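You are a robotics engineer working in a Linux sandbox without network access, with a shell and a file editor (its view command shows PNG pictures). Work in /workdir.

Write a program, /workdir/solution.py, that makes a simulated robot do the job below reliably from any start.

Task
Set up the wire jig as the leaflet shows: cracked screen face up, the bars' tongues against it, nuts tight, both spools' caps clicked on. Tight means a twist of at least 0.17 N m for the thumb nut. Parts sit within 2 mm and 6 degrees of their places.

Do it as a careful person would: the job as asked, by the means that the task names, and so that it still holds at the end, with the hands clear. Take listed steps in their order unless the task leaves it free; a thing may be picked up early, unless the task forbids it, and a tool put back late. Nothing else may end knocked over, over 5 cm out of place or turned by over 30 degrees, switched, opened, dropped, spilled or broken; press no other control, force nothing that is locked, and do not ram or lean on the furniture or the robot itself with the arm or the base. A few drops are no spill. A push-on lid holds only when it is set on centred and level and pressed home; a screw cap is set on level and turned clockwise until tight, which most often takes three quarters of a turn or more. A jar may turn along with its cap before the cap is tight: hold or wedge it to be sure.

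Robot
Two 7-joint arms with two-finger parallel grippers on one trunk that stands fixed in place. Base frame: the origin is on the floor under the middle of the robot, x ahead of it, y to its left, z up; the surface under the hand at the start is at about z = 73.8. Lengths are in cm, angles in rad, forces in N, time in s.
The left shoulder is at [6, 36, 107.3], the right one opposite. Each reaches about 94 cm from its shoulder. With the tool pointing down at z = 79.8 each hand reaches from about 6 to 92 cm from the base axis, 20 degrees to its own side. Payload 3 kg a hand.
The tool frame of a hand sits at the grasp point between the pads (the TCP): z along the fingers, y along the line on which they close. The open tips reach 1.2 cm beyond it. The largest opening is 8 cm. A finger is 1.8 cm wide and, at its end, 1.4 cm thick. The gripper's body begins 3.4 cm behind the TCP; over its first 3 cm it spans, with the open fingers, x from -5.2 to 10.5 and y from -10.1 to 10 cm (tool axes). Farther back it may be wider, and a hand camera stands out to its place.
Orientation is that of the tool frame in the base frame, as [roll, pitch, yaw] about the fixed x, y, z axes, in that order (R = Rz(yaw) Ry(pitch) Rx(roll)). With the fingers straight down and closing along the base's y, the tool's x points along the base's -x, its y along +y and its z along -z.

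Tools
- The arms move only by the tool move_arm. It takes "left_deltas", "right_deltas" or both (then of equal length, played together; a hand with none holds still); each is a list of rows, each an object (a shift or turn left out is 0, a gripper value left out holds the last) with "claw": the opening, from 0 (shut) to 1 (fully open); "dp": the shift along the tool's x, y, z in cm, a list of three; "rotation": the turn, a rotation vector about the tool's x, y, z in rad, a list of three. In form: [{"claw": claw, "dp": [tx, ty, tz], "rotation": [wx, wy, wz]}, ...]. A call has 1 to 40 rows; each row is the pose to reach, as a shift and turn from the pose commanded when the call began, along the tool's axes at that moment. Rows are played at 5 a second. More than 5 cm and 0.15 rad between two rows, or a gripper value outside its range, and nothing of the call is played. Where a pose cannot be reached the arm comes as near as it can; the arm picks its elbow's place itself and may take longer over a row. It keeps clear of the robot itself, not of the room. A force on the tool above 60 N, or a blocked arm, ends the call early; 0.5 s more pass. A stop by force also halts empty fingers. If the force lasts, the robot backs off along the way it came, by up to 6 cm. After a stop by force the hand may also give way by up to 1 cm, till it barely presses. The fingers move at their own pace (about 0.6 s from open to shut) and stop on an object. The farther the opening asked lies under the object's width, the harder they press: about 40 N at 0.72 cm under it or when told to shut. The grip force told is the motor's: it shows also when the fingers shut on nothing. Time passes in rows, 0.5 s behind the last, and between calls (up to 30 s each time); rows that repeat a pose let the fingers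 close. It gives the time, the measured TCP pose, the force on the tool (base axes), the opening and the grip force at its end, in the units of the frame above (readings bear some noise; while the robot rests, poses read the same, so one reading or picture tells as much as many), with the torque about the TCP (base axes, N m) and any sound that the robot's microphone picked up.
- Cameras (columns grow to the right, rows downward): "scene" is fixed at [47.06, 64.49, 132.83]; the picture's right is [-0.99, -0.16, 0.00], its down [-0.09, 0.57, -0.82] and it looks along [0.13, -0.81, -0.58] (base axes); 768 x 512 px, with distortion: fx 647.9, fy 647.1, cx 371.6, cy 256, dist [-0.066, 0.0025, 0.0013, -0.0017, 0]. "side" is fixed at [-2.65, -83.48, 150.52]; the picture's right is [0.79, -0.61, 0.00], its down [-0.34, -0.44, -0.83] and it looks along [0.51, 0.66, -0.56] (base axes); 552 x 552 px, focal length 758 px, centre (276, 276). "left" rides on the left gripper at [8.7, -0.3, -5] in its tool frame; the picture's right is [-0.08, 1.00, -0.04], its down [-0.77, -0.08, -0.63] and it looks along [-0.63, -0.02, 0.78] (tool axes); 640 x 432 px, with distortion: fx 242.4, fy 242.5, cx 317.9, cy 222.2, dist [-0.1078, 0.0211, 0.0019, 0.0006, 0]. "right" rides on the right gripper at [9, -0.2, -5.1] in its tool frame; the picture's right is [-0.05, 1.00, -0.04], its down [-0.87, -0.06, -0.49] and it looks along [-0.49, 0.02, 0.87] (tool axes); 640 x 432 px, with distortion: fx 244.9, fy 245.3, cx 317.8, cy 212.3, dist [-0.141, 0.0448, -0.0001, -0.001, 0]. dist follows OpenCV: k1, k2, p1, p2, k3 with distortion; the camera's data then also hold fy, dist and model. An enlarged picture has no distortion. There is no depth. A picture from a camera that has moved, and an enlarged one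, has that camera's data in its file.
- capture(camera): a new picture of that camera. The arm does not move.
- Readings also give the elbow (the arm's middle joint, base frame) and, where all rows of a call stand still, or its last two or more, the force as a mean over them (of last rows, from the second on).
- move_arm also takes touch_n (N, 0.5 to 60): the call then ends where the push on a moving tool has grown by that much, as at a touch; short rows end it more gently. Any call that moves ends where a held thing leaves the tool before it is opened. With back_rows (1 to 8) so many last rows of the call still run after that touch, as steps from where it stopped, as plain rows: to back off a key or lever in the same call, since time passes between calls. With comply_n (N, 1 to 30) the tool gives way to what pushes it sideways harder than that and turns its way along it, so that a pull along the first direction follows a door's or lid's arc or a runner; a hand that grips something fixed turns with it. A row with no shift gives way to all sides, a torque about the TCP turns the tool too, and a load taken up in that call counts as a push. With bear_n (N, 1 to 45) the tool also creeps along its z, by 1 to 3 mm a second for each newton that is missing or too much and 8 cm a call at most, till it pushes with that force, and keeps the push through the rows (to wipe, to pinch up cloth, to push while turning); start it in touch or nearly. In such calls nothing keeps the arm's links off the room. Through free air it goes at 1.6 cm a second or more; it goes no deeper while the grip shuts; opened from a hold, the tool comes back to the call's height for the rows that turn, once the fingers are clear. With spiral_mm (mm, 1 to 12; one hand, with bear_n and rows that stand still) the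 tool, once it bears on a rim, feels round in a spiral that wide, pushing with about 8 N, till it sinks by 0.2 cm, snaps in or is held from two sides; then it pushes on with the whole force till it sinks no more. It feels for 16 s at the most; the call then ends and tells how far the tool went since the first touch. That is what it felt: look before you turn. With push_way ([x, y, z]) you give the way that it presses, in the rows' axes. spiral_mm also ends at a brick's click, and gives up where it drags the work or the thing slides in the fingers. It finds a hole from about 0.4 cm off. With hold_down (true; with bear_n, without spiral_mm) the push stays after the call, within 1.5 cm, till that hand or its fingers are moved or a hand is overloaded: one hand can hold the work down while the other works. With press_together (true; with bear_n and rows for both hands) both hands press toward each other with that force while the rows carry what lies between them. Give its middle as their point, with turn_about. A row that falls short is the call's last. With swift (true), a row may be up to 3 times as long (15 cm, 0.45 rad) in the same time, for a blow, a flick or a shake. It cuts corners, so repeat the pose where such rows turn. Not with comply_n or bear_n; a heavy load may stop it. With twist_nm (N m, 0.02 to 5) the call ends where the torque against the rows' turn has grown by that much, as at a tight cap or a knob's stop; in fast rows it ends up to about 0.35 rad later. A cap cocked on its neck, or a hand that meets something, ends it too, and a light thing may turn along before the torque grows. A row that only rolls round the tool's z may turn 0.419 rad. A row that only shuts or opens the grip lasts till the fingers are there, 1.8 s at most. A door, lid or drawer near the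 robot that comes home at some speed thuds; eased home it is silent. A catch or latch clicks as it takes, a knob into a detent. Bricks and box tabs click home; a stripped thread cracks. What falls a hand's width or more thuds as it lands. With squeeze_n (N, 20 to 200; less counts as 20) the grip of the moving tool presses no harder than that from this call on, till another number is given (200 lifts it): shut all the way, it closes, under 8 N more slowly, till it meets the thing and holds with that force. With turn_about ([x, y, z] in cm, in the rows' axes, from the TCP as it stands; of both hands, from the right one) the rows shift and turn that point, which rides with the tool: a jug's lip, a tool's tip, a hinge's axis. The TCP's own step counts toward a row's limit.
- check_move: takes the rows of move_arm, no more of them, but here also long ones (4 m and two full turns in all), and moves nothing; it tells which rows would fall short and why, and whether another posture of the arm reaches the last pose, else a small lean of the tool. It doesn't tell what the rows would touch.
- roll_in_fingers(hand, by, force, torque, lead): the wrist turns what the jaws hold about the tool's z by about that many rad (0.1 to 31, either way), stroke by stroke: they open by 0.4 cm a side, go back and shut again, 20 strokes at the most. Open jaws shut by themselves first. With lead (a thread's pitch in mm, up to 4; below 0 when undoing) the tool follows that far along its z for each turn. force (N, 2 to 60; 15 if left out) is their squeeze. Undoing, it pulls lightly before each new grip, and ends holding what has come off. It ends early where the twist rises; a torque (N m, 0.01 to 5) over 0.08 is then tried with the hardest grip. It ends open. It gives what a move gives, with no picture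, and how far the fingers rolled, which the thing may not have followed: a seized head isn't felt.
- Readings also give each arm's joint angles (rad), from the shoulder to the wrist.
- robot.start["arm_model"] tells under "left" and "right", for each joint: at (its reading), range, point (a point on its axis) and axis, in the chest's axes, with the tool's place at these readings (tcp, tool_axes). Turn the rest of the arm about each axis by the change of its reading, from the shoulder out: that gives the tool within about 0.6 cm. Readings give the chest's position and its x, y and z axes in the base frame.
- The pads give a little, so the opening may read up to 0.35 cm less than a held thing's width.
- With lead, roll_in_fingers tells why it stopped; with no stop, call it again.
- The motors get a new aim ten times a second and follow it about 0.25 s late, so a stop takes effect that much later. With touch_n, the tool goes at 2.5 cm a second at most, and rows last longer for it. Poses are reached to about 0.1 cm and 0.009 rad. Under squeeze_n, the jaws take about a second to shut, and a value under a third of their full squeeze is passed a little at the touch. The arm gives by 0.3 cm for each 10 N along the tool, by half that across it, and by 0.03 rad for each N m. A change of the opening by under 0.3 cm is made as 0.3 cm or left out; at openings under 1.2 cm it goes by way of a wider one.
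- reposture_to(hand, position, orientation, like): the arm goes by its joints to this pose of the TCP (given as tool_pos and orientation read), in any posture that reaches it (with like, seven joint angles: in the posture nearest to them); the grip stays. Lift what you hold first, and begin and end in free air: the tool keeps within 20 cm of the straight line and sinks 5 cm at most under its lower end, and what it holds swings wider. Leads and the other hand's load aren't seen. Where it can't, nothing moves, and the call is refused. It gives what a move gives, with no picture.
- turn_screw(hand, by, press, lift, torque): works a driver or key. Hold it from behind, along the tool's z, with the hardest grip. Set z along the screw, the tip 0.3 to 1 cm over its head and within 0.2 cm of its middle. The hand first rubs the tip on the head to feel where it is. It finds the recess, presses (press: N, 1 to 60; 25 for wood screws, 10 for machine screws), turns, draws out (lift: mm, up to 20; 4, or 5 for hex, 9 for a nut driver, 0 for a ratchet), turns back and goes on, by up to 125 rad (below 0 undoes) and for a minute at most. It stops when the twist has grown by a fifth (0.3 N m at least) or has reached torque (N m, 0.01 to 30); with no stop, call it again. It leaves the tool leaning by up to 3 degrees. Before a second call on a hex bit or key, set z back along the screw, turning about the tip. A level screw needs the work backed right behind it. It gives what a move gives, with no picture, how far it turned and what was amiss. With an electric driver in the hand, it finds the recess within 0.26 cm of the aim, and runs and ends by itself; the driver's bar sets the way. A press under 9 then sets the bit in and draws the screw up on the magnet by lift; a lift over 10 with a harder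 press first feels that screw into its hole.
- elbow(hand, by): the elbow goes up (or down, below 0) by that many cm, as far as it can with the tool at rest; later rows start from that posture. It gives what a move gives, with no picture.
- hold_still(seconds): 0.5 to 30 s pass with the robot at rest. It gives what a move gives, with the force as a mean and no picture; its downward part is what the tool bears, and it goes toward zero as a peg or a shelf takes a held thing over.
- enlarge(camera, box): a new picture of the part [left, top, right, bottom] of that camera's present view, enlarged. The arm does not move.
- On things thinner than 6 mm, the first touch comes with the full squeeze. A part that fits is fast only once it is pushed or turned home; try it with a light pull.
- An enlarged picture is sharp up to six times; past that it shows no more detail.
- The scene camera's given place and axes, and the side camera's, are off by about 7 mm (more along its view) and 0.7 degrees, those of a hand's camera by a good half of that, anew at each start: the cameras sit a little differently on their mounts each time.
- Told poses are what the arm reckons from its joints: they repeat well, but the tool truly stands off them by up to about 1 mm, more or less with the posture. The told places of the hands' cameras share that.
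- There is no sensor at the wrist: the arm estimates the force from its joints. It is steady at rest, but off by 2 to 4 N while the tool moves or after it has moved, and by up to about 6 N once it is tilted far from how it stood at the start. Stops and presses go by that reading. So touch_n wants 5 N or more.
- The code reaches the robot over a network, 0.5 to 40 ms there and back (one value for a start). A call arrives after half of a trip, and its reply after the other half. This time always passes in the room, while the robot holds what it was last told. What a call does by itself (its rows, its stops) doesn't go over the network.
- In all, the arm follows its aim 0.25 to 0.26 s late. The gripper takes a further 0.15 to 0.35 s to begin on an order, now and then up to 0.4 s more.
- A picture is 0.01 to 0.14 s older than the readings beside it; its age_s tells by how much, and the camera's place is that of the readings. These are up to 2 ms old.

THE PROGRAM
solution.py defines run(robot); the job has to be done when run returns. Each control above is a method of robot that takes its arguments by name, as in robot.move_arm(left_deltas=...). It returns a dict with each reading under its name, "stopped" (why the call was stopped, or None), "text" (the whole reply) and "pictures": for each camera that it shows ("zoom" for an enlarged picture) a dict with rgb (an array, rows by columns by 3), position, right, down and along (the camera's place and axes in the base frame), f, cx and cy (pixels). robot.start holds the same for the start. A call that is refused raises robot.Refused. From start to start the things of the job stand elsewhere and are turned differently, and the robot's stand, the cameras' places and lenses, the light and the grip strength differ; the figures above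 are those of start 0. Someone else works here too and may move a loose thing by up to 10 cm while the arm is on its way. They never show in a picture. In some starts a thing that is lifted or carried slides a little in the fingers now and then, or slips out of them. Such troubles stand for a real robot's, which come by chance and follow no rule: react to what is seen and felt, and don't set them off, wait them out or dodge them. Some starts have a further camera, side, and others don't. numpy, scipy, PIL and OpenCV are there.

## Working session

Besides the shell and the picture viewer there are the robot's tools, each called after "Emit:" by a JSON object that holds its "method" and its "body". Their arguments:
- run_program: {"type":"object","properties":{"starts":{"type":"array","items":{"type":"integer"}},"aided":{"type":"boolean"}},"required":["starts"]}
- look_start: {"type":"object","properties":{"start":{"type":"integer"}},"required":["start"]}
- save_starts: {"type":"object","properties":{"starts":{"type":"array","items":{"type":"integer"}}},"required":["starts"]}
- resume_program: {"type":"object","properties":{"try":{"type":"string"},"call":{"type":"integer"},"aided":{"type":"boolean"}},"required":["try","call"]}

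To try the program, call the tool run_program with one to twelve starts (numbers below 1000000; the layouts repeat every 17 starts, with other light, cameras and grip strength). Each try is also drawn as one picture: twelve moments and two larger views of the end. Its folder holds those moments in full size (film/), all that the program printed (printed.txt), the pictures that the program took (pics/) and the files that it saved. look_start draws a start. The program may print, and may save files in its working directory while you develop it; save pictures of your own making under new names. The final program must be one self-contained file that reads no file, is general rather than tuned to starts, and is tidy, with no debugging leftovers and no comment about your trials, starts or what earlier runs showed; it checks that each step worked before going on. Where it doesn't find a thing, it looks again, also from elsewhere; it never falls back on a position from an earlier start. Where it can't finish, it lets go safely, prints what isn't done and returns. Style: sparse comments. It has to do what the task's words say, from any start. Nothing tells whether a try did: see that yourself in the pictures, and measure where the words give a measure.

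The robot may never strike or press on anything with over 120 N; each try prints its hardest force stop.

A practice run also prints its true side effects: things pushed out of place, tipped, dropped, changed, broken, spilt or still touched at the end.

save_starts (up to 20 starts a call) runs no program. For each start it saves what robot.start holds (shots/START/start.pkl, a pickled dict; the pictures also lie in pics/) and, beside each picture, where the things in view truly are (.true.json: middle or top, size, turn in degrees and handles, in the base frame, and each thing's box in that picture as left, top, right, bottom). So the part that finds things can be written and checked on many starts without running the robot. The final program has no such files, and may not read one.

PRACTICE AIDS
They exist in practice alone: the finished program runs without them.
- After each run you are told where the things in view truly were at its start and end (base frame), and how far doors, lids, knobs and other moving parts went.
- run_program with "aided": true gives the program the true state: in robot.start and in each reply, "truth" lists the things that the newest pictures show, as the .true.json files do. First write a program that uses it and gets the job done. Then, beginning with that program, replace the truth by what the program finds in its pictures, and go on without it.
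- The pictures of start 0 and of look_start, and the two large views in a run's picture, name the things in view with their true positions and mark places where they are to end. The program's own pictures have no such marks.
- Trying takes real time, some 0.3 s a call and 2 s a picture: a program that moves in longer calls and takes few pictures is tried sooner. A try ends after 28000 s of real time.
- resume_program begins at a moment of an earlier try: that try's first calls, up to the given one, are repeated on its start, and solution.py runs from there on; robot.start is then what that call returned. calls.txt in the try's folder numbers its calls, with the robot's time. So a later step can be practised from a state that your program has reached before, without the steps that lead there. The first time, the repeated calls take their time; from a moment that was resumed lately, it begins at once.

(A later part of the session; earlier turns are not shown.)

```bash
cd /workdir && cat src/c_vision.py src/d_arm.py
```

```text
# ---------------------------------------------------------------- vision

GAMMA = 2.2
TONES = {"red": (1, -0.6, -0.4), "blue": (-0.8, -0.2, 1), "brass": (0.8, 0.2, -1),
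         "dark": (-0.33, -0.34, -0.33), "any": (0, 0, 0)}


def hued(rgb, hues, chroma):
    hsv = cv2.cvtColor(rgb / 255, cv2.COLOR_RGB2HSV)
    return ((hsv[..., 0] - hues[0]) % 360 <= hues[1] - hues[0]) & (hsv[..., 1] > chroma)


def camera_pose(picture):
    axes = np.c_[picture["right"], picture["down"], picture["along"]]
    return pose(picture["position"], rot(rotvec(axes)))


class Shot:
    """An enlarged, undistorted picture from a hand camera."""

    def __init__(self, picture, arm):
        self.rgb = np.asarray(picture["rgb"], np.float32)
        self.f = picture["f"]
        self.centre = np.array([picture["cx"], picture["cy"]]) - 0.5
        self.size = np.array(self.rgb.shape[1::-1])
        self.told = shifted(camera_pose(picture), arm.offset)
        self.camera = self.told @ arm.camera_error
        self.tool = self.told @ inv(arm.mount)
        self.fingers, self.white = finger_solids(arm.gap), arm.white

    def project(self, points):
        return points[..., :2] / np.maximum(points[..., 2:], 0.5) * self.f + self.centre

    def pixels(self, points):
        return self.project(apply(inv(self.camera), points))

    def at_height(self, point, height):
        """The point of that height on the same line of sight."""
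        eye = self.camera[:3, 3]
        return eye + (point - eye) * (height - eye[2]) / (point[2] - eye[2])

    def inside(self, pixels, border=4):
        return ((pixels > border) & (pixels < self.size - 1 - border)).all(-1)

    def colours(self, pixels):
        pixels = pixels.astype(np.float32)
        return cv2.remap(self.rgb, pixels[..., 0], pixels[..., 1], cv2.INTER_LINEAR,
                         borderMode=cv2.BORDER_REPLICATE)


class Edges:
    """Points on a model's visible edges, each paired with the picture's edge near it."""

    def __init__(self, solids, T, shot, reach, blockers=()):
        self.shot = shot
        view = inv(shot.camera) @ T
        self.points, self.normals, tones, owner = self.sample(solids, view, T, blockers)
        self.share = np.minimum(1, 100 / np.bincount(owner)[owner])
        self.reach = max(2.0, reach * shot.f / max(norm(view[:3, 3]), 8))
        self.found, self.weight = shot.project(apply(view, self.points)), np.zeros(len(tones))
        if len(tones):
            self.search(tones)

    def sample(self, solids, view, T, blockers):
        shot, eye, rows = self.shot, inv(view)[:3, 3], [np.zeros((0, 9))]
        spacing = np.clip(0.1 * shot.f / norm(eye), 2, 6)
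        for index, solid in enumerate(solids):
            edges, corners = solid.edges(eye), apply(view, solid.corners)
            edges = edges[(corners[edges[:, :2], 2] > 1).all(1)]
            if not solid.tone or not len(edges):
                continue
            uv = shot.project(corners)
            run = uv[edges[:, 1]] - uv[edges[:, 0]]
            lengths = norm(run, axis=1)
            ends = np.cumsum(lengths)
            along = np.arange(spacing / 2, ends[-1], spacing)
            e = np.searchsorted(ends, along)
            t = ((ends[e] - along) / lengths[e])[:, None]
            points = solid.corners[edges[e, 0]] * t + solid.corners[edges[e, 1]] * (1 - t)
            pixels = shot.project(apply(view, points))
            normals = unit(run[e][:, ::-1] * [1, -1])
            normals *= np.sign(((pixels - uv.mean(0)) * normals).sum(1))[:, None]
            rows.append(np.c_[points, normals, edges[e, 2:] * np.array(TONES[solid.tone]),
                              np.full(len(e), index)][shot.inside(pixels)])
        rows = np.vstack(rows)
        for index, solid in enumerate(solids):
            if solid.solid:
                rows = rows[(rows[:, 8] == index) | ~solid.hides(rows[:, :3], eye, 0.02)]
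        for place, others in [(shot.tool, shot.fingers), *blockers]:
            local = inv(place) @ T
            for solid in others:
                if solid.solid:
                    rows = rows[~solid.hides(apply(local, rows[:, :3]), apply(local, eye), solid.halo)]
        return rows[:, :3], rows[:, 3:5], rows[:, 5:8], rows[:, 8].astype(int)

    def search(self, tones):
        step = max(0.5, self.reach / 30)
        offsets = np.arange(-self.reach - 3, self.reach + 3.01, step)
        line = self.found[:, None] + offsets[:, None] * self.normals[:, None]
        tangent = (self.normals[:, ::-1] * [1, -1])[:, None]
        profile = np.mean([self.shot.colours(line + k * tangent) for k in range(-2, 3)], 0)
        slope = gaussian_filter1d(profile, 1.6, axis=1, order=1)
        contrast = 8 * slope / (gaussian_filter1d(profile, 4, axis=1) + 15)
        strength = np.where(tones.any(1)[:, None], -(contrast * tones[:, None]).sum(2),
                            0.58 * norm(contrast, axis=2) - 0.03)
        nearness = np.exp(-0.5 * (offsets / self.reach) ** 2) * (np.abs(offsets) <= self.reach)
        rows, best = np.arange(len(tones)), (strength * nearness).argmax(1)
        self.weight = np.clip((strength[rows, best] - 0.04) / 0.12, 0, 1)
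        steep = norm(gaussian_filter1d(profile ** GAMMA, 1.6, axis=1, order=1), axis=2)
        best = np.where(np.abs(np.arange(len(offsets)) - best[:, None]) <= 3, steep, 0).argmax(1)
        best = best.clip(1, len(offsets) - 2)
        a, b, c = (steep[rows, best + k] for k in (-1, 0, 1))
        shift = offsets[best] + step * np.clip(0.5 * (a - c) / np.minimum(a - 2 * b + c, -1e-6), -1, 1)
        self.found = self.found + shift[:, None] * self.normals

    def misses(self, view):
        return ((self.shot.project(apply(view, self.points)) - self.found) * self.normals).sum(1)


def solve(edges, views, x, spread):
    """One robust least-squares step for x, which has the given prior spread about zero."""
    def misses(x):
        return np.concatenate([e.misses(view) for e, view in zip(edges, views(x))])

    noise = np.concatenate([np.full(len(e.weight), max(0.7, e.reach / 4)) for e in edges])
    trust = np.concatenate([e.weight * e.share * min(1, 15 / (1 + e.weight @ e.share)) for e in edges]) / noise ** 2
    r = misses(x)
    J = np.array([misses(x + 1e-5 * axis) - r for axis in np.eye(len(x))]).T / 1e-5
    stiffness, step = 1 / np.square(spread), np.zeros(len(x))
    for slack in (4, 3, 2, 1.5, 1.5, 1.5):
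        w = trust / (1 + ((r + J @ step) / (slack * noise)) ** 2) ** 2
        step = -np.linalg.solve(J.T @ (J * w[:, None]) + np.diag(stiffness), J.T @ (w * r) + stiffness * x)
    return x + step


def fit(solids, guess, shot, spread, reaches, blockers=(), axes=np.eye(3)):
    """The pose that lays the model on the picture, and the share of its edges that agree.

    spread is the uncertainty of the guess in shift and turn, along the given axes.
    """
    def moved(x):
        return nudged(guess, np.r_[axes @ x[:3], axes @ x[3:]])

    def narrow_down(reaches):
        x = np.zeros(6)
        for reach in reaches:
            edges = Edges(solids, moved(x), shot, reach, blockers)
            if edges.weight.sum() < 8:
                return guess, 0.0
            x = solve([edges], lambda x: [to_camera @ moved(x)], x, spread)
        agree = np.abs(edges.misses(to_camera @ moved(x))) < edges.reach / 2
        return moved(x), float(np.average(edges.weight * agree, weights=edges.share))

    to_camera = inv(shot.camera)
    return max(narrow_down(reaches), narrow_down(reaches[-3:]), key=lambda result: result[1])


class TopView:
    """A shot redrawn from straight above, on a level plane round the origin of a frame."""

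    def __init__(self, shot, frame, half, cell):
        self.frame, self.half, self.cell, self.eye = frame, np.asarray(half, float), cell, shot.camera[:3, 3]
        x, y = np.meshgrid(*(np.arange(-h, h, cell) for h in self.half))
        self.points = apply(frame, np.dstack([x, y, 0 * x]))
        pixels = shot.pixels(self.points)
        self.seen = shot.inside(pixels, 0)
        self.rgb = cv2.GaussianBlur(shot.colours(pixels), (0, 0), 0.9) / shot.white

    def outlines(self, shapes, angles, threshold):
        """Poses at which the picture's edges follow these flat shapes, the best first."""
        levels = np.log(self.rgb + 15)
        slope = cv2.Sobel(levels, -1, 1, 0) + 1j * cv2.Sobel(levels, -1, 0, 1)
        field = self.seen * (slope ** 2).sum(2) / ((np.abs(slope) ** 2).sum(2) + 0.05)
        half = int(max(norm(shape, axis=1).max() for shape in shapes) / self.cell) + 4
        runs = np.vstack([np.roll(shape, -1, 0) - shape for shape in shapes]) @ [1, 1j]
        marks = [(start + run * t, run) for start, run in zip(np.vstack(shapes) @ [1, 1j], runs)
                 for t in np.arange(0, 1, 0.5 * self.cell / abs(run))]
        scores = []
        for angle in angles:
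            spots, ways = np.array(marks).T * np.exp(1j * angle)
            spots = np.round(spots / self.cell) + half * (1 + 1j)
            kernel = np.zeros((2 * half + 1,) * 2, complex)
            np.add.at(kernel, (spots.imag.astype(int), spots.real.astype(int)), -(ways / abs(ways)) ** 2)
            scores.append(sum(cv2.filter2D(part(field).astype(np.float32), -1, part(kernel) / len(marks))
                              for part in (np.real, np.imag)))
        best = np.max(scores, 0)
        rows, columns = np.nonzero((best == cv2.dilate(best, np.ones((11, 11)))) & (best > threshold))
        order = np.argsort(-best[rows, columns])
        return [self.place(c, r, angles[np.argmax([s[r, c] for s in scores])])
                for r, c in zip(rows[order], columns[order])]

    def blobs(self, hues, known):
        """Poses of the patches of this colour that the known things do not explain, the largest first."""
        mask = self.seen & hued(self.rgb, hues, 0.35)
        for place, solids in known:
            to_local = inv(place)
            for solid in solids:
                mask[mask] = ~solid.hides(apply(to_local, self.points[mask] - 0.3 * (self.eye - self.points[mask])),
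                                          apply(to_local, self.eye), 0.1)
        mask = cv2.morphologyEx(mask.astype(np.uint8), cv2.MORPH_OPEN, np.ones((5, 5)))
        contours = cv2.findContours(mask, cv2.RETR_EXTERNAL, cv2.CHAIN_APPROX_NONE)[0]
        boxes = [cv2.minAreaRect(c) for c in sorted(contours, key=cv2.contourArea, reverse=True)
                 if 0.8 < cv2.contourArea(c) * self.cell ** 2 < 25]
        return [self.place(*middle, angle * DEG + np.pi / 2 * (sides[0] < sides[1])) for middle, sides, angle in boxes]

    def place(self, column, row, angle=0.0):
        return self.frame @ flat(np.r_[np.array([column, row]) * self.cell - self.half, 0], angle)


def find_plate(shot, solids, guess, doubt, blockers=()):
    """The plate's pose, found by its outline round the guess, whose height is known to within doubt."""
    best, best_score = None, 0.45
    for lift in (0, -doubt, doubt):
        top = TopView(shot, shifted(guess, lift * UP), (42, 36), 0.4)
        for spot in top.outlines([solids[0].face], np.arange(-45, 45, 2) * DEG, 0.15)[:3]:
            T, score = fit(solids, spot, shot, (1, 1, doubt, 0.01, 0.01, 0.1), (0.8, 0.8, 0.4, 0.2, 0.1), blockers)
            if score > best_score:
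                best, best_score = T, score
            if best_score > 0.7:
                return best
    return best


def calibrate(shots, places, height, known_scale=None):
    """The camera's error, the plate's pose and the kit's scale, from shots of the plate."""
    guess = flat([*places[0][:2, 3], height], yaw_of(places[0]))

    def unpack(x):
        return nudged(np.eye(4), x[:6]), nudged(guess, np.r_[x[6:9], 0, 0, x[9]]), (known_scale or 1) + x[10]

    def views(x):
        error, plate, scale = unpack(x)
        return [inv(shot.told @ error) @ plate @ np.diag([scale, scale, scale, 1]) for shot in shots]

    edges, x = [Edges(SOLIDS["plate"], place, shot, 0.1) for shot, place in zip(shots, places)], np.zeros(11)
    for reach in (60, 20, 6, 3, 3):
        for e in edges:
            e.reach = reach
        x = solve(edges, views, x, [1, 1, 2, 0.02, 0.02, 0.02, 3, 3, 0.001, 0.1, 1e-5 if known_scale else 0.1])
    return unpack(x)


def white_of(shots, places):
    """The camera's colour cast, from the grey face of the plate."""
    spots = lattice([-4, -2, 2, 4, 6], [-5, 5, 7], [0])
    grey = np.median(np.hstack([s.colours(s.pixels(apply(T, spots))[None]) for s, T in zip(shots, places)])[0], 0)
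    return grey / grey.mean()
# ---------------------------------------------------------------- the arms

TIP, FINGER_HALF, FINGER_THICK, FULL_GAP = 1.24, 0.9, 1.4, 8.0
WRIST_BACK, WRIST_ASIDE, ARM_LENGTH = 20.7, 8.8, 71.9
ROLL_RANGE = 2.86
UPRIGHT = [0.0, -0.5, 0.0, 2.6, 0.0, 1.05, 0.0]


class Trouble(Exception):
    """A step did not go as it should."""


def finger_solids(gap):
    solids = []
    for side in (-1, 1):
        solids += [Prism(box(0, side * (gap + FINGER_THICK) / 2, FINGER_HALF, FINGER_THICK / 2), -0.7, TIP),
                   Prism(box(0, side * (gap / 2 + 1.6), 1.05, 1.0), -3.4, -0.7)]
    return solids


FINGER_POINTS = np.vstack([lattice(np.linspace(-0.6, 0.6, 4), np.linspace(0, FINGER_THICK, 5), [TIP]),
                           lattice(np.linspace(-0.9, 0.9, 5), np.linspace(0, FINGER_THICK, 5), [0.9, 0.2, -0.5]),
                           lattice(np.linspace(-1, 1, 5), [1.0, 1.5, 1.9], [-1.4]),
                           lattice(np.linspace(-1, 1, 5), [1.5, 2.0, 2.5], [-2.3])])
BODY_POINTS = np.vstack([lattice(np.linspace(-2, 2, 7), np.linspace(-10.2, 10.2, 35), [-3.4]),
                         lattice([-3.2, 3.2], np.linspace(-10.4, 10.4, 9), [-7, -10]),
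                         lattice(np.linspace(-5.3, -2.6, 5), np.linspace(-1.8, 1.8, 7), [-4.0]),
                         lattice(np.linspace(7.5, 11.5, 7), np.linspace(-2, 2, 7), [-4.3]),
                         lattice([-6, 6], [-6, 6], [-13, -20, -27])])


def hand_points(gap):
    finger = FINGER_POINTS + [0, gap / 2, 0]
    return np.vstack([finger, finger * [1, -1, 1], BODY_POINTS])


class Arm:
    def __init__(self, robot, readings, hand):
        self.robot, self.readings, self.hand = robot, readings, hand
        self.side = 1 if hand == "left" else -1
        self.shoulder = np.array([6.0, 36.0 * self.side, 0.0]) + readings["chest position"]
        self.offset = np.zeros(3)
        self.lens = robot.start.get("pictures", {}).get(hand) or robot.capture(camera=hand)["pictures"][hand]
        self.mount = inv(self.tool) @ camera_pose(self.lens)
        self.camera_error, self.white = np.eye(4), np.ones(3, np.float32)
        self.aim, self.moved, self.sounds = self.tool, False, ""

    @property
    def tool(self):
        axes = Rotation.from_euler("xyz", self.readings[self.hand + "_orientation"]).as_matrix()
        return pose(self.offset + self.readings[self.hand + "_tool_pos"], axes)

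    @property
    def gap(self):
        return self.readings[self.hand + "_finger_gap"]

    @property
    def grips_something(self):
        return self.gap > 0.4 and self.readings[self.hand + "_gripper_force"] > 5

    @property
    def force(self):
        return np.array(self.readings[self.hand + "_ft_force"])

    @property
    def twist(self):
        return self.readings[self.hand + "_torque"][2]

    @property
    def joints(self):
        return np.array(self.readings[self.hand + "_joint angles"])

    @property
    def wrist(self):
        """The last joint's angle from the middle of its range, counter-clockwise from above."""
        return self.side * (self.joints[6] + np.pi / 4)

    def bearing(self, position):
        x, y = position[:2] - self.shoulder[:2]
        return np.arctan2(y, x)

    def easy_yaw(self, position):
        """The tool's yaw with the last joint in the middle of its range."""
        return self.bearing(position) - self.side * np.pi / 4

    def roll(self, T):
        return wrap(yaw_and_lean(T)[0] - self.easy_yaw(T[:3, 3]))

    def slack(self, T):
        """How much farther the arm could stretch at this pose."""
        v = T[:3, 3] - WRIST_BACK * T[:3, 2] - self.shoulder
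        along = v @ T[:3, 2]
        return ARM_LENGTH - np.hypot(along, np.sqrt(v @ v - along ** 2) - WRIST_ASIDE)

    def within_reach(self, T, slack=1.5):
        while self.slack(T) < slack:
            T = shifted(T, 0.5 * unit((self.shoulder - T[:3, 3]) * [1, 1, 0]))
        return T

    def call(self, control, **arguments):
        try:
            reply = getattr(self.robot, control)(**arguments)
        except self.robot.Refused as refusal:
            raise Trouble(f"{control} was refused: {refusal}") from refusal
        self.readings.update(reply)
        self.moved = control != "hold_still"
        self.sounds += str(reply.get("heard", ""))
        return reply

    def play(self, poses, gap=None, **options):
        """Runs through the poses, one a row; gap is one opening or one for each row."""
        gaps = gap if isinstance(gap, list) else [gap] * len(poses)
        for first in range(0, len(poses), 40):
            rows = []
            for T, opening in zip(poses[first:first + 40], gaps[first:]):
                change = inv(self.aim) @ T
                rows.append({"dp": change[:3, 3].tolist(), "rotation": rotvec(change).tolist()})
                if opening is not None:
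                    rows[-1]["claw"] = float(np.clip(opening / FULL_GAP, 0, 1))
            reply = self.call("move_arm", **{self.hand + "_deltas": rows}, **options)
            self.aim = T
            if reply["stopped"] or "out of reach" in reply["text"]:
                self.aim = self.tool
                return False
        return True

    def path(self, goals, step=4.0, turn=0.14):
        """Rows through the goals that keep the last joint inside its range."""
        position = self.aim[:3, 3]
        yaw, lean = yaw_and_lean(self.aim)
        yaw = wrap(yaw, self.easy_yaw(position) + self.wrist)
        state, poses = np.r_[position, lean, yaw], []
        for goal in goals:
            yaw, lean = yaw_and_lean(goal)
            change = np.r_[goal[:3, 3], lean, wrap(yaw, self.easy_yaw(goal[:3, 3]))] - state
            count = int(max(norm(change[:3]) / step, (norm(change[3:6]) + abs(change[6])) / turn)) + 1
            for _ in range(count):
                state = state + change / count
                poses.append(pose(state[:3], rot(state[3:6]) @ tool_axes(state[6])))
        return poses

    def move(self, *goals, gap=None, step=4.0):
        """A move through free air."""
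        if not self.play(self.path(goals, step), gap):
            raise Trouble(f"the {self.hand} arm did not get through ({self.readings['stopped'] or 'out of reach'})")
        miss = self.miss(self.aim)
        self.aim = nudged(self.aim, miss * (0.4 if norm(miss[:3]) < 0.2 else 1))

    def rise(self, height):
        self.move(self.within_reach(shifted(self.aim, max(0, height - self.aim[2, 3]) * UP), 0.3))

    def park(self):
        goal = pose([40, 48 * self.side, 108], DOWN)
        if norm(self.miss(goal)[:3]) > 3:
            with suppress(Trouble):
                self.rise(102)
            self.move(goal)

    def straighten(self):
        """Brings the elbow back up if it has wandered to the side."""
        if np.abs(self.joints[[0, 2]]).max() > 1.2:
            self.park()
            self.call("reposture_to", hand=self.hand, position=self.readings[self.hand + "_tool_pos"],
                      orientation=self.readings[self.hand + "_orientation"], like=UPRIGHT)
            self.aim = self.tool

    def feel(self, goal, force=8.0, step=0.2, via=()):
        """Goes down to the goal or to a touch; returns how far above the goal the tool stopped."""
        if not self.play(self.path([*via, goal], step), touch_n=force) and norm(self.miss(goal)[:2]) < 0.2:
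            self.aim = shifted(goal, self.miss(goal)[2] * UP)
        return self.miss(goal)[2]

    def straddle(self, goal, gap):
        """Lowers the open fingers round a thing; the force reading may stop that once for nothing."""
        self.move(shifted(goal, 2 * UP), gap=gap)
        if all(self.feel(goal, 8, 0.4) > 0.25 for _ in range(2)):
            raise Trouble("the fingers met something on their way down")

    def spiral(self):
        """Feels round under a light push until the held part sinks onto its post."""
        self.play([self.aim] * 2, bear_n=8, spiral_mm=3, push_way=(-self.aim[2, :3]).tolist())
        self.aim = self.tool

    def spin(self, position, angle, pace=0.4, **options):
        """Rolls the tool there, clockwise as seen from the wrist; returns False if that was stopped."""
        start, turns = pose(position, self.aim[:3, :3]), np.linspace(0, angle, int(abs(angle) / pace) + 2)
        return self.play([start @ flat((0, 0, 0), turn) for turn in turns], **options)

    def set_gap(self, gap, **options):
        self.play([self.aim] * 2, gap, **options)

    def miss(self, goal):
        return np.r_[self.tool[:3, 3] - goal[:3, 3], rotvec(self.tool @ inv(goal))]

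    def look(self, points):
        """An enlarged picture that takes in these points, as far as the camera sees them."""
        if self.moved:
            self.call("hold_still", seconds=0.5)
        lens = self.lens
        size = np.array(np.shape(lens["rgb"])[1::-1])
        local = apply(inv(self.tool @ self.mount @ self.camera_error), points)
        xy = (local[:, :2] / np.maximum(local[:, 2:], 1)).clip(-1.5, 1.5)
        r2 = (xy ** 2).sum(1, keepdims=True).clip(0, 2)
        k1, k2 = lens.get("dist", (0, 0))[:2]
        pixels = (xy * (1 + k1 * r2 + k2 * r2 ** 2) * lens["f"] + [lens["cx"], lens["cy"]]).clip(0, size)
        half = np.maximum(np.ptp(pixels, axis=0), size / 6) / 2
        middle = ((pixels.min(0) + pixels.max(0)) / 2).clip(half, size - half)
        window = [int(round(v)) for v in (*(middle - half), *(middle + half))]
        return Shot(self.robot.enlarge(camera=self.hand, box=window)["pictures"]["zoom"], self)
```

```bash
cd /workdir && cat src/e_scene.py src/f_plan.py; cat dev/hooks.py dev/full.py tools/build.sh
```

```text
# ---------------------------------------------------------------- what is known of the bench

# Shifts and turns under which an upright part looks much the same from above.
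LOOK_ALIKES = {SCREEN: [(0, 0), (0, 180)], NUT: [(0, 0), (0, 15)],
               BAR: [(x, turn) for x in (-1.2, 0, 1.2) for turn in (0, 180)]}

# Rolls, pitches and yaws from which the fit of a tumbled part is begun.
TUMBLES = {SCREEN: (range(-30, 31, 15), (-15, 0, 15), (0, 180)),
           BAR: (range(0, 360, 45), (-25, 0, 25), (0, 180)),
           NUT: (range(30, 181, 30), 0, range(0, 360, 45)),
           SPOOL: (range(25, 91, 30), 0, range(0, 360, 45)),
           CAP: (range(30, 181, 30), 0, range(0, 360, 45))}


class Bench:
    """The plate, the seats and the loose parts, as last seen."""

    def __init__(self, plate, scale):
        self.plate, self.level, self.scale = plate, plate[2, 3], scale
        self.mat = shifted(plate, -PLATE_THICK * scale * UP)
        self.solids = {name: [s.scaled(scale) for s in solids] for name, solids in SOLIDS.items()}
        self.seats, self.loose = seats_in_order(scale), []

    def place_of(self, seat):
        return self.plate @ seat.pose

    def to_do(self):
        return [seat for seat in self.seats if not seat.done]

    def is_held_down(self, seat):
        return any(s.kind.proud and s.filled and np.allclose(s.pose[:2, 3], seat.pose[:2, 3]) for s in self.seats)

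    def wanted(self, kind):
        return sum(s.kind is kind and not s.filled for s in self.seats)

    def loose_ones(self, kind, least_score=SURE):
        return [part for part in self.loose if part.kind is kind and part.score >= least_score]

    def parts(self, *but):
        seated = [Part(s.kind, self.place_of(s)) for s in self.seats if s.filled and s not in but]
        return seated + [part for part in self.loose if part.score >= SURE and part not in but]

    def shapes(self, parts):
        return [(part.pose, self.solids[part.kind.name]) for part in parts]

    def things(self, *but):
        return [(self.plate, self.solids["plate"]), *self.shapes(self.parts(*but))]

    def hull(self, kind):
        return np.vstack([s.corners for s in self.solids[kind.name]])

    def corners(self, kind, place, margin):
        return apply(place, lattice(*np.c_[self.hull(kind).min(0) - margin, self.hull(kind).max(0) + margin]))

    def same(self, part, other):
        solids = [s for s in self.solids[part.kind.name] if s.solid]
        middles = apply(inv(other.pose) @ part.pose, [s.corners.mean(0) for s in solids])
        middles[:, 2] += (solids[0].corners[:, 2].mean() - middles[:, 2]).clip(-2, 2)
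        return part.kind is other.kind and min(s.distance(middles) for s in solids) < 0.2

    def levels(self, position, margin):
        """The heights of what a part near this position may be lying on."""
        def over(frame, middle, half, margin):
            return (np.abs(apply(inv(frame), position)[:2] / self.scale - middle) < np.add(half, margin)).all()

        on_plate, on_mat = (self.plate, (0, 0), PLATE_HALF), (self.mat, MAT_MIDDLE, MAT_HALF)
        options = [(0, over(*on_mat, margin) and not over(*on_plate, -margin)),
                   (-MAT_THICK, not over(*on_mat, -margin)),
                   (RISER_HEIGHT, over(self.mat, (0, RISER_Y), RISER_HALF, margin)),
                   (PLATE_THICK, over(*on_plate, margin)),
                   (PLATE_THICK + PAD_TOP + SCREEN.height * self.seats[0].filled,
                    over(self.plate, (0, 0), PAD_HALF, margin + 0.6))]
        return [self.mat[2, 3] + self.scale * level for level, possible in options if possible]

    # ---- the plate and its seats

    def locate_plate(self, shot, held=()):
        """Renews the plate's pose, which may have shifted a little or turned along with a nut."""
        spools = [s for s in self.seats if s.kind is SPOOL and s.done]
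        solids = self.solids["plate"] + [s.scaled(1, seat.pose[:3, 3]) for seat in spools for s in self.solids["spool"]]
        blockers, pivot = self.shapes([*self.parts(*spools), *held]), shot.tool[:3, 3]
        last = shifted(self.plate, (self.level - self.plate[2, 3]) * UP)
        guesses = [shifted(last, shift) for shift in lattice([0, -0.3, 0.3], [0, -0.3, 0.3], 0)]
        guesses += [flat(pivot, -turn * DEG) @ shifted(last, -pivot) for turn in (2, 4, 7, 10)]
        best, best_score = None, 0.45
        for guess in guesses:
            plate, score = fit(solids, guess, shot, (0.3, 0.3, 0.08, 0.002, 0.002, 0.02),
                               (0.3, 0.15, 0.08, 0.06, 0.06), blockers)
            if score > best_score:
                best, best_score = plate, score
            if best_score > 0.7:
                break
        if best is None:
            raise Trouble("the plate is no longer where it lay")
        self.plate = levelled(best)

    def measure_seated(self, shot, seat):
        """The part that best fits the shot at this seat, fastened or not."""
        kind = seat.kind
        play = 0.3 if kind is SCREEN else 0.05
        spread = (play, play, 0.2, 0.03, 0.03, 0.1 if kind.symmetry > 15 else 1e-3)
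        guesses = [self.place_of(seat) @ flat((0, 0, height), turn * DEG)
                   for height in set(np.linspace(0, kind.proud, 4)) for turn in ((0, 10, 20) if kind is NUT else [0])]
        return best_of(self.measure(shot, kind, guess, self.things(seat, *self.loose), spread) for guess in guesses)

    def is_seated(self, part, seat):
        kind, off = seat.kind, inv(self.place_of(seat)) @ part.pose
        askew = max(slope_of(off), abs(yaw_of(off)) * (kind.symmetry == 360)) / DEG
        shift, turn = (0.3, 12) if kind.proud else (0.12 if kind is SCREEN else 0.18, 4.5)
        return bool(part.kind is kind and part.score > 0.45 and norm(off[:2, 3]) < shift and askew < turn
                    and -0.25 < off[2, 3] < kind.proud + 0.16)

    def measure_held(self, shot, held):
        """The part in the hand, which may have slid or swung between the fingers."""
        solids, place, axes = self.solids[held.kind.name], shot.tool @ held.pose, shot.tool[:3, :3]
        reaches = (0.4, 0.2, 0.1, 0.05, 0.05)
        parts = [Part(held.kind, *fit(solids, place, shot, (0.3, 0.1, 0.05, 0.02, 0.05, 0.03), reaches, (), axes))]
        for slide in lattice([-0.4, 0, 0.4], 0, [0, 0.4]) if parts[0].score < 0.85 else ():
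            guess = shifted(place, axes @ slide)
            T, score = fit(solids, guess, shot, (0.4, 0.1, 0.4, 0.04, 0.3, 0.04), (0.4, *reaches), (), axes)
            parts.append(Part(held.kind, T, score - 0.05))
        if best_of(parts).score < 0.5:
            raise Trouble(f"the {held.kind.name} is not seen in the hand")
        return best_of(parts)

    # ---- loose parts

    def has_colour(self, shot, kind, place):
        def colours(points):
            return shot.colours(shot.pixels(apply(place, points))[None]) / shot.white

        if kind is SCREEN:
            bezel, display = (colours(self.scale * lattice([-x, x], [-1.5, 1.5], kind.height)) for x in (5.2, 3.8))
            return bezel.mean() > max(70, display.mean() - 5)
        corners = self.solids[kind.name][0].corners
        rgb = colours(0.6 * corners + 0.4 * corners.mean(0))
        if kind is SPOOL:
            grey = ~hued(rgb, (0, 360), 0.3) | hued(rgb, BRASS, 0) & (slope_of(place) > 0.3)
            return grey.mean() > 0.7 and np.median(rgb) < 170
        if kind in (NUT, CAP) and slope_of(place) < TUMBLED and place[2, 3] < self.level + 0.6:
            top = np.c_[np.vstack([(0, 0), disc(0, 0, 0.52, 8)]), np.full(9, self.scale * kind.height)]
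            middle, *ring = np.ptp(colours(top)[0], axis=1)
            if (middle < 0.7 * np.median(ring)) != (kind is NUT):
                return False
        glare = (rgb * shot.white)[..., :2].min(-1) > 245
        return (hued(rgb, kind.hues, 0.25) | glare & (kind is NUT)).mean() > 0.5

    def measure(self, shot, kind, guess, blockers, spread=None):
        """The part near the guess, fitted to the shot; without a spread it is taken to stand on a face."""
        if spread is None:
            tilt = 0.12 if len(self.levels(guess[:3, 3], 0.6 * kind.radius)) > 1 else 0.02
            spread = (0.5, 0.5, 0.04 + tilt, tilt, tilt, 0.2 if kind.symmetry > 15 else 1e-3)
        part = Part(kind, *fit(self.solids[kind.name], guess, shot, spread, (0.4, 0.4, 0.2, 0.1, 0.06), blockers))
        sunken = part.middle[2] - kind.height / 2 < max(self.levels(part.middle, 0.3)) - 0.4
        part.score = (part.score - 0.1 * sunken) * self.has_colour(shot, kind, part.pose)
        return part

    def faces(self, shot, kind, area, half):
        """Where the shot shows something like the part's top face."""
        height = kind.height * self.scale
        shapes = [s.face for s in self.solids[kind.name] if s.tone and s.corners[-1, 2] > height - 0.25]
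        angles = {SCREEN: np.arange(0, 180, 3), BAR: np.arange(0, 360, 10)}.get(kind, np.zeros(1)) * DEG
        top = TopView(shot, shifted(area, (height + RISER_HEIGHT * (kind is SCREEN)) * UP),
                      np.add(half, kind.radius), 0.2 if kind is SCREEN else 0.1)
        spots = [s for s in top.outlines(shapes, angles, 0.15 if kind is SCREEN else 0.25)
                 if self.has_colour(shot, kind, shifted(s, -height * UP))]
        return spots[:3 if kind is SCREEN else 8]

    def stains(self, shot, kind, area, half, but=None):
        """Where the shot shows the part's colour and no known thing accounts for it."""
        if not kind.hues:
            return []
        known = self.shapes(part for part in self.parts(but) if part.kind.hues == kind.hues)
        known += [(self.plate, [s for s in self.solids["plate"] if s.tone == "red" and self.wanted(SCREEN)])]
        return TopView(shot, shifted(area, 0.7 * UP), np.add(half, kind.radius), 0.1).blobs(kind.hues, known)

    def upright_poses(self, shot, kind, spot):
        height = kind.height * self.scale
        for level in self.levels(spot[:3, 3], 1.0):
            place = flat(shot.at_height(spot[:3, 3], level + height) - height * UP, yaw_of(spot))
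            yield from (place @ flat((x, 0, 0), turn * DEG) for x, turn in LOOK_ALIKES.get(kind, [(0, 0)]))

    def tumbled_poses(self, shot, kind, spot, angles):
        levels = self.levels(spot[:3, 3], kind.radius / 2)
        for level in sorted({min(levels), max(levels)}):
            middle = flat(shot.at_height(spot[:3, 3], level + 0.9), yaw_of(spot))
            for axes in Rotation.from_euler("xyz", lattice(*angles), degrees=True).as_matrix():
                yield middle @ pose(-axes @ middle_of(kind), axes)

    def scan(self, views):
        """Renews the loose parts from shots, each with the area of the mat's plane that it shows."""
        self.loose, found = [], []
        for kind in filter(self.wanted, KINDS):
            for shot, area, half in views:
                parts = [self.measure(shot, kind, guess, self.things()[:1])
                         for spot in self.faces(shot, kind, area, half)
                         for guess in self.upright_poses(shot, kind, spot)]
                found += [p for p in parts if shot.inside(shot.pixels(self.corners(kind, p.pose, 0)), -15).all()]
        self.admit(part for part in found if part.score > 0.5)
        hints = [Part(kind, next(self.tumbled_poses(shot, kind, spot, (0, 0, 0))), 0.5 - norm(spot - self.plate) / 300)
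                 for kind in KINDS if len(self.loose_ones(kind)) < self.wanted(kind)
                 for shot, area, half in views for spot in self.stains(shot, kind, area, half)]
        self.admit(part for part in found + hints if part.score > 0.3)

    def admit(self, parts):
        for part in sorted(parts, key=lambda p: -p.score):
            spare = len(self.loose_ones(part.kind, 0)) - self.wanted(part.kind)
            if len(self.loose_ones(part.kind)) < self.wanted(part.kind) and spare < 3:
                if not any(self.same(part, other) for other in self.parts() + self.loose):
                    self.loose.append(part)

    def examine(self, shot, part, doubt):
        """The part as a near shot shows it, upright or tumbled, within doubt of where it was thought to be."""
        kind, blockers = part.kind, self.things(part)
        area, half = flat([*part.middle[:2], self.mat[2, 3]]), (doubt, doubt)
        faces = self.faces(shot, kind, area, half)
        guesses = [part.pose, *(guess for spot in faces for guess in self.upright_poses(shot, kind, spot))]
        standing = [self.measure(shot, kind, guess, blockers) for guess in guesses]
        spots = self.stains(shot, kind, area, half, part)[:2] + faces[:2 * (kind in (SCREEN, SPOOL))]
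        guesses = [part.pose, *(guess for spot in spots for guess in self.tumbled_poses(shot, kind, spot, TUMBLES[kind]))]
        for _ in range(2):
            tumbled = [self.measure(shot, kind, guess, blockers, (1, 1, 1, 0.4, 0.4, 0.4)) for guess in guesses]
            guesses = [p.pose for p in sorted(tumbled, key=lambda p: -p.score)[:6]]
        seen = standing + [Part(kind, p.pose, p.score - 0.06) for p in tumbled]
        seen = [p for p in seen if p.score >= SURE and norm((p.middle - part.middle)[:2]) < doubt + 1
                and not any(self.same(p, other) for other in self.parts(part))]
        return best_of(seen).turned_toward(part.pose) if seen else Part(kind, part.pose, 0.0)


# ---------------------------------------------------------------- choosing grips and ways

PITCHES = np.array([0, 8, -8, 16, -16, 24, -24, -28, 32, 40, 44]) * DEG
FINGER_ROOM = 0.9
STUFF_HEIGHT = 4.8

# pose: the tool in the part's frame; play: by how much the fingers may close farther as the part turns to them.
Grip = namedtuple("Grip", "pose width play cost")
Plan = namedtuple("Plan", "cost arm part grip target")
NO_PLAN = Plan(np.inf, None, None, None, None)


def cheapest(plans):
    return min(plans, key=lambda plan: plan.cost, default=NO_PLAN)


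def holds(kind, slope):
    """Rows of (yaw, skew, x, height, bite, width, cost) for the ways to take hold of a part."""
    rows = [(yaw, 0, x, kind.waist, kind.bite, kind.width, 2 * (x != 0)) for yaw in range(0, 360, kind.flats)
            for x in {BAR: (0, 0.9, -1.0), SCREEN: (0, 3.1, -3.1)}.get(kind, [0])]
    if kind is not BAR:
        return rows
    askew = [(yaw, skew, x, 0.5, 0.3, kind.width, 4) for yaw, skew, x in lattice([0, 180], [-22, 22], [-0.7, 1.6])]
    ends = [(yaw, 0, middle_of(BAR)[0], 0.25, 0.15 if slope < TUMBLED else 0.35, BAR_TIP + BAR_TAIL, 2)
            for yaw in (90, 270)]
    return ends if slope > np.pi - TUMBLED else rows + askew + ends


def grips(part, scale):
    kind, slope = part.kind, slope_of(part.pose)
    up = UP if slope < TUMBLED else part.pose[2, :3]
    for yaw, skew, x, height, bite, width, cost in holds(kind, slope):
        across = rot([0, 0, yaw * DEG])[:, 1]
        if abs(across @ up) > 0.45:
            continue
        along = unit(np.cross(across, up))
        frame = pose(scale * np.array([x, 0, height]), np.c_[along, across, np.cross(along, across)])
        play = 2.2 * FINGER_HALF * abs(np.tan(skew * DEG))
        for pitch in PITCHES[:5 if kind is SCREEN else None]:
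            axes = tool_axes(skew * DEG, pitch)
            position = [*(-0.8 * axes[:2, 2]), -bite - (FINGER_POINTS @ axes[2]).min()]
            yield Grip(frame @ pose(position, axes), width * scale + play, play, cost)


class Planner:
    def __init__(self, bench, arms):
        self.bench, self.arms = bench, arms
        self.failed = []

    def room(self, points):
        """The distance to the leaflet behind the mat and to what may stand beside it."""
        x, y, z = apply(inv(self.bench.mat), points).T
        return min((15.5 + 0.6 * z - y).min(), np.maximum(38 - np.abs(x), z - 25).min())

    def clearance(self, points, but):
        distances, points = [1.0], points[points[:, 2] < self.bench.level + 5]
        for place, solids in [(self.bench.mat, self.bench.solids["mat"]), *self.bench.things(but)]:
            local = apply(inv(place), points)
            distances += [s.distance(local) for s in solids if s.solid and len(local)]
        return min(distances)

    def cost(self, arm, tool, width, but):
        slack, roll, lean = arm.slack(tool), abs(arm.roll(tool)), 180 - slope_of(tool) / DEG
        if slack < 0.5 or roll > ROLL_RANGE - 0.15 or lean > 47:
            return np.inf
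        points = apply(tool, hand_points(width + FINGER_ROOM))
        clearance = min(self.clearance(points[:-len(BODY_POINTS)], but),
                        self.clearance(points[-len(BODY_POINTS):], but) - 0.4)
        if clearance < -0.25:
            return np.inf
        failures = sum(a is arm and norm(T - tool) < 0.8 for a, T in self.failed)
        return (2 * max(0, 2.5 - slack) + 0.1 * roll ** 2 + lean / 16 + 2 * max(0, 1 - self.room(points))
                + 3 * max(0, 0.5 - clearance) + 60 * max(0, 0.08 - clearance) + 4 * failures)

    # ---- with an empty hand

    def handiest(self, tools, width, but):
        return cheapest(Plan(self.cost(arm, tool, width, but) + norm(arm.miss(tool)) / 20, arm, None, None, tool)
                        for tool in tools for arm in self.arms)

    def to_view(self, part):
        return self.handiest([pose(part.middle + 10 * UP, tool_axes(yaw * DEG)) @ pose([back, 0, 0])
                              for yaw in range(0, 360, 30) for back in (2, 7)], FULL_GAP, part)

    def to_touch(self, seat):
        """The arm and the pose at which its shut fingertips would be just above the seated part."""
        kind, tools = seat.kind, []
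        top = apply(self.bench.place_of(seat), (max(kind.height + kind.proud, seat.lead_in) + 0.5) * UP)
        for yaw in range(0, 360, 15):
            for pitch in PITCHES[:1 if kind is NUT else -1]:
                axes = tool_axes(yaw * DEG, pitch)
                tips = FINGER_POINTS * [1, 0, 1] @ axes.T
                tools.append(pose(top - tips[tips[:, 2] < tips[:, 2].min() + 0.02].mean(0), axes))
        plan = self.handiest(tools, 0, seat)
        if plan.cost == np.inf:
            raise Trouble(f"the seat of the {seat.label} is out of reach")
        return plan

    # ---- with a part

    def carry(self, part, targets):
        """The best way to take the part in one go; targets(grip) offers (pose, price) pairs for it."""
        plans, known = [], {}
        for grip in grips(part, self.bench.scale):
            for arm in self.arms:
                taking = grip.cost + self.cost(arm, part.pose @ grip.pose, grip.width, part)
                for target, price in targets(grip) if taking < cheapest(plans).cost else ():
                    tool = target @ grip.pose
                    key = (arm.hand, *tool.round(1).flat)
                    if key not in known:
                        known[key] = self.cost(arm, tool, grip.width, part)
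                    plans = [cheapest([*plans, Plan(taking + known[key] + price, arm, part, grip, target)])]
        return cheapest(plans)

    def to_seat(self, part, seat):
        place = self.bench.place_of(seat)
        targets = [(place @ flat((0, 0, 0), turn * DEG), 0) for turn in range(0, 360, part.kind.symmetry)]
        return self.carry(part, lambda grip: [] if grip.play or slope_of(part.pose) > TUMBLED else targets)

    def free_spot(self, part):
        """A clear place on the mat, handy for both arms."""
        bench = self.bench
        if part.kind is SCREEN:
            return apply(bench.mat, bench.scale * np.array([0, RISER_Y, RISER_HEIGHT]))
        spots = apply(bench.mat, bench.scale * lattice(np.arange(-24, 25, 1.5), np.arange(-18, -7, 1.5), [0]))
        spots = sorted(spots, key=lambda p: -min(arm.slack(pose(p, DOWN)) for arm in self.arms))
        for margin in (2.5, 1.5, 0.5):
            rings = np.vstack([disc(0, 0, r) for r in np.linspace(0.3, part.kind.radius + margin, 6)])
            for spot in spots:
                if self.clearance(spot + np.c_[rings, np.full(len(rings), 0.45)], part) > 0.2:
                    return spot
        raise Trouble("there is no free spot on the mat")

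    def releases(self, kind, grip, spot):
        """Poses in which the gripped part can be let go on the spot, each priced by its remaining slope."""
        upright = np.arctan2(grip[2, 0], -grip[2, 2])
        lowest = np.vstack([self.bench.hull(kind), apply(grip, FINGER_POINTS + [0, 0, 0.1])])
        for pitch in {np.clip(upright, least * DEG, most * DEG) for least, most in ((-28, 44), (-22, 36), (-16, 28))}:
            for yaw in range(0, 360, 30):
                axes = tool_axes(yaw * DEG, pitch) @ grip[:3, :3].T
                target = pose(spot - [*axes[:2] @ middle_of(kind), (lowest @ axes[2]).min()], axes)
                yield target, slope_of(target) / DEG / 2

    def by_way_of_mat(self, part, seat):
        """The best way to lay the part down, or tip it toward upright, so that it can be taken to its seat."""
        spot, lying, onward = self.free_spot(part), part.pose, []
        for yaw in range(0, part.kind.symmetry, 30):
            part.pose = flat(spot, yaw * DEG)
            onward.append(self.to_seat(part, seat).cost)
        part.pose = lying
        return self.carry(part, lambda grip: [(T, price + onward[round(yaw_of(T) / DEG / 30) % len(onward)])
                                              for T, price in self.releases(part.kind, grip.pose, spot)])

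    def to_put_away(self, arm, held):
        grip = inv(held.pose)
        return min(self.releases(held.kind, grip, self.free_spot(held)),
                   key=lambda release: release[1] + self.cost(arm, release[0] @ grip, arm.gap, held))[0]

    def way(self, arm, goal):
        """The lowest clear way to the goal: up, across and down."""
        floor = self.bench.mat[2, 3] + STUFF_HEIGHT
        hand = np.vstack([hand_points(arm.gap), [0, 0, TIP + 0.5]])
        needed = min(0.5, *(self.room(apply(T, hand)) for T in (arm.aim, goal)))
        for level in floor + np.arange(2.5, 25, 1.5):
            corners = [shifted(T, max(0, level - T[2, 3]) * UP) for T in (arm.aim, goal)]
            rows = arm.path(corners)[len(arm.path(corners[:1])):]
            points = np.vstack([apply(T, hand) for T in rows])
            if points[:, 2].min() > floor + 0.7 and self.room(points) >= needed:
                break
        return [arm.within_reach(T, 0.3) for T in corners] + [goal]

# ======== development hooks
import pickle, sys, traceback, time
T0 = time.time()
np.set_printoptions(suppress=True, linewidth=200, precision=3)
DEV = dict(n=0, job=None, states={}, shots=[], log=open('dev.txt', 'w'), fits=[])
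def note(*a):
    print(f"[{DEV['n']}]", *a, file=DEV['log'], flush=True)
_print = print
def print(*a, **k):
    if 'file' in k or not str(a[0]).startswith('  '): _print(*a, **k)
    if 'file' not in k and len(str(a)) < 2000: _print(f"[{DEV['n']}] PRINT", *a, file=DEV['log'], flush=True)
def state_of(j):
    b = j.bench
    return dict(plate=b.plate, mat=b.mat, scale=b.scale, seats=[(s.filled, s.done) for s in b.seats],
                loose=[(p.kind.name, p.pose, p.score) for p in b.loose], held=j.held and (j.held.kind.name, j.held.pose),
                arms=[{k: v for k, v in a.__dict__.items() if k not in ('robot', 'readings', 'lens')} for a in j.arms])
def restore(j, path, n):
    st = pickle.load(open(path, 'rb')) if isinstance(path, str) else path
    s = st[max(k for k in st if k <= n)]; K = {k.name: k for k in KINDS}
    b = j.bench = Bench(s['plate'], s['scale']); b.mat = s['mat']; b.level = b.mat[2, 3] + PLATE_THICK * b.scale; j.planner = Planner(b, j.arms)
    for seat, f in zip(b.seats, s['seats']): seat.filled, seat.done = f
    b.loose = [Part(K[k], *p) for k, *p in s['loose']]
    j.held = s['held'] and Part(K[s['held'][0]], s['held'][1])
    for a, d in zip(j.arms, s['arms']): a.__dict__.update(d)
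    DEV['n'] += n
class Spy:
    def __init__(self, r): self.r, self.start, self.Refused = r, r.start, r.Refused
    def __getattr__(self, name):
        def f(**k):
            j = DEV['job']
            if j and j.bench: DEV['states'][DEV['n']] = pickle.loads(pickle.dumps(state_of(j)))
            r = getattr(self.r, name)(**k); DEV['n'] += 1
            if 'truth' in r: DEV['truth'] = r['truth']
            if name not in ('enlarge', 'capture', 'hold_still'):
                h = k.get('hand') or ('left' if 'left_deltas' in k else 'right')
                who = [f.name for f in traceback.extract_stack()[:-1] if f.name not in ('call', 'play', 'run', '<module>') and 'run_' not in f.name][-2:]
                o = h[0].upper() + ' '.join(str(len(b)) if 'deltas' in a else f'{a}={np.round(b, 2)}' for a, b in k.items() if a != 'hand')
                extra = [l for l in r['text'].split('\n') if l and not l.startswith(('left', 'right', 'chest', 'clock'))]
                if name != 'check_move':
                    note('/'.join(who), o, 't', r['clock'], r[h + '_tool_pos'], 'F', r[h + '_ft_force'], 'T', r[h + '_torque'][2], 'g', r[h + '_finger_gap'], r[h + '_gripper_force'], 'J', *np.round(r[h + '_joint angles'], 1)[[0, 1, 2, 6]], (r['stopped'] or '').split('; the commanded')[0].replace('the force on the tool changed by as much as was asked','touch'), *[l for l in extra if not l.startswith('stopped')], *[a for a in r if not a.startswith(('left', 'right', 'chest', 'clock', 'text', 'stopped', 'truth', 'pict', 'the '))])
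            return r
        return f
_init = Job.__init__
def init(self, robot):
    _init(self, Spy(robot)); DEV['job'] = self
Job.__init__ = init
_look = Arm.look
def look(self, points):
    s = _look(self, points); s.n = DEV['n']
    d = {k: v for k, v in s.__dict__.items() if k != 'fingers'}; d['rgb'] = s.rgb.astype('u1')
    DEV['shots'].append(dict(n=DEV['n'], hand=self.hand, gap=self.gap, shot=d)); return s
Arm.look = look
_fit = fit
def fit(solids, guess, shot, spread, reaches, *a, **k):
    T, sc = _fit(solids, guess, shot, spread, reaches, *a, **k)
    who = [f.name for f in traceback.extract_stack()]
    j = DEV['job']
    if 'scan' not in who and 'measure_seated' not in who and 'view_part' not in who and 'find_plate' not in who:
        name = [n for n, s in j.bench.solids.items() if s[0] is solids[0]]
        DEV['fits'].append((shot.n, name, guess, T, sc, j.bench.scale))
        note('   fit', name, f'{sc:.2f}', T[:3, 3], 'd', (T - guess)[:3, 3], 'r', (rotvec(T @ inv(guess)) / DEG).round(1))
    return T, sc
def dump():
    pickle.dump(DEV['states'], open('state.pkl', 'wb')); pickle.dump((DEV['shots'], DEV['fits']), open('log.pkl', 'wb'))
def dev(f):
    def g(robot):
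        try: f(robot)
        except Exception: note(traceback.format_exc()); _print(traceback.format_exc()[-600:])
        dump(); note('REAL', round(time.time() - T0), 'CPU', round(time.process_time()))
    return g

_pick = Job.pick
def pick(self, plan):
    note('PLAN', plan.part.kind.name, round(plan.cost, 1), plan.arm.hand, 'pitch', round(np.arctan2(plan.grip.pose[2, 0], -plan.grip.pose[2, 2]) / DEG), 'slopes', round(slope_of(plan.part.pose) / DEG), round(slope_of(plan.target) / DEG), 'w', round(plan.grip.width, 1), 'at', plan.part.pose[:3, 3], 'to', plan.target[:3, 3]); return _pick(self, plan)
Job.pick = pick
_survey = Job.survey
def survey(self):
    _survey(self); note('SURVEY', round(self.bench.scale, 4), len(self.bench.loose), *[f"{p.kind.name}{p.pose[:3, 3].round(1).tolist()}{p.score:.2f}" for p in sorted(self.bench.loose, key=lambda p: p.kind.name)])
Job.survey = survey

_vp = Job.view_part
def view_part(self, part, doubt):
    g = part.pose; r = _vp(self, part, doubt); DEV['fits'].append((DEV['n'], [part.kind.name], g, part.pose, part.score, self.bench.scale))
    note('   part', part.kind.name, f'{part.score:.2f}', part.pose[:3, 3], 'd', (part.pose - g)[:3, 3], 'r', (rotvec(part.pose @ inv(g)) / DEG).round(1), 'slope', round(slope_of(part.pose) / DEG), doubt); return r
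Job.view_part = view_part
_ms = Bench.measure_seated
def measure_seated(self, shot, seat):
    p = _ms(self, shot, seat); DEV['fits'].append((DEV['n'], [p.kind.name], p.pose, p.pose, p.score, self.scale))
    off = inv(self.place_of(seat)) @ p.pose; note('   sits', seat.label, round(p.score, 2), off[:3, 3], (rotvec(off) / DEG).round(1)); return p
Bench.measure_seated = measure_seated
_cal = calibrate
def calibrate(*a):
    r = _cal(*a); note('   cal', r[0][:3, 3], (rotvec(r[0]) / DEG).round(2), r[1][:3, 3], round(yaw_of(r[1]) / DEG, 2), round(r[2], 4), len(a[0])); return r
run = dev(run)
#!/bin/bash
cd /workdir
if [ -z "$1" ]; then cat src/[a-w]_*.py > solution.py; else cat src/[a-w]_*.py dev/hooks.py "$@" > solution.py; fi
python -m py_compile solution.py && echo built $(wc -l < solution.py)
```

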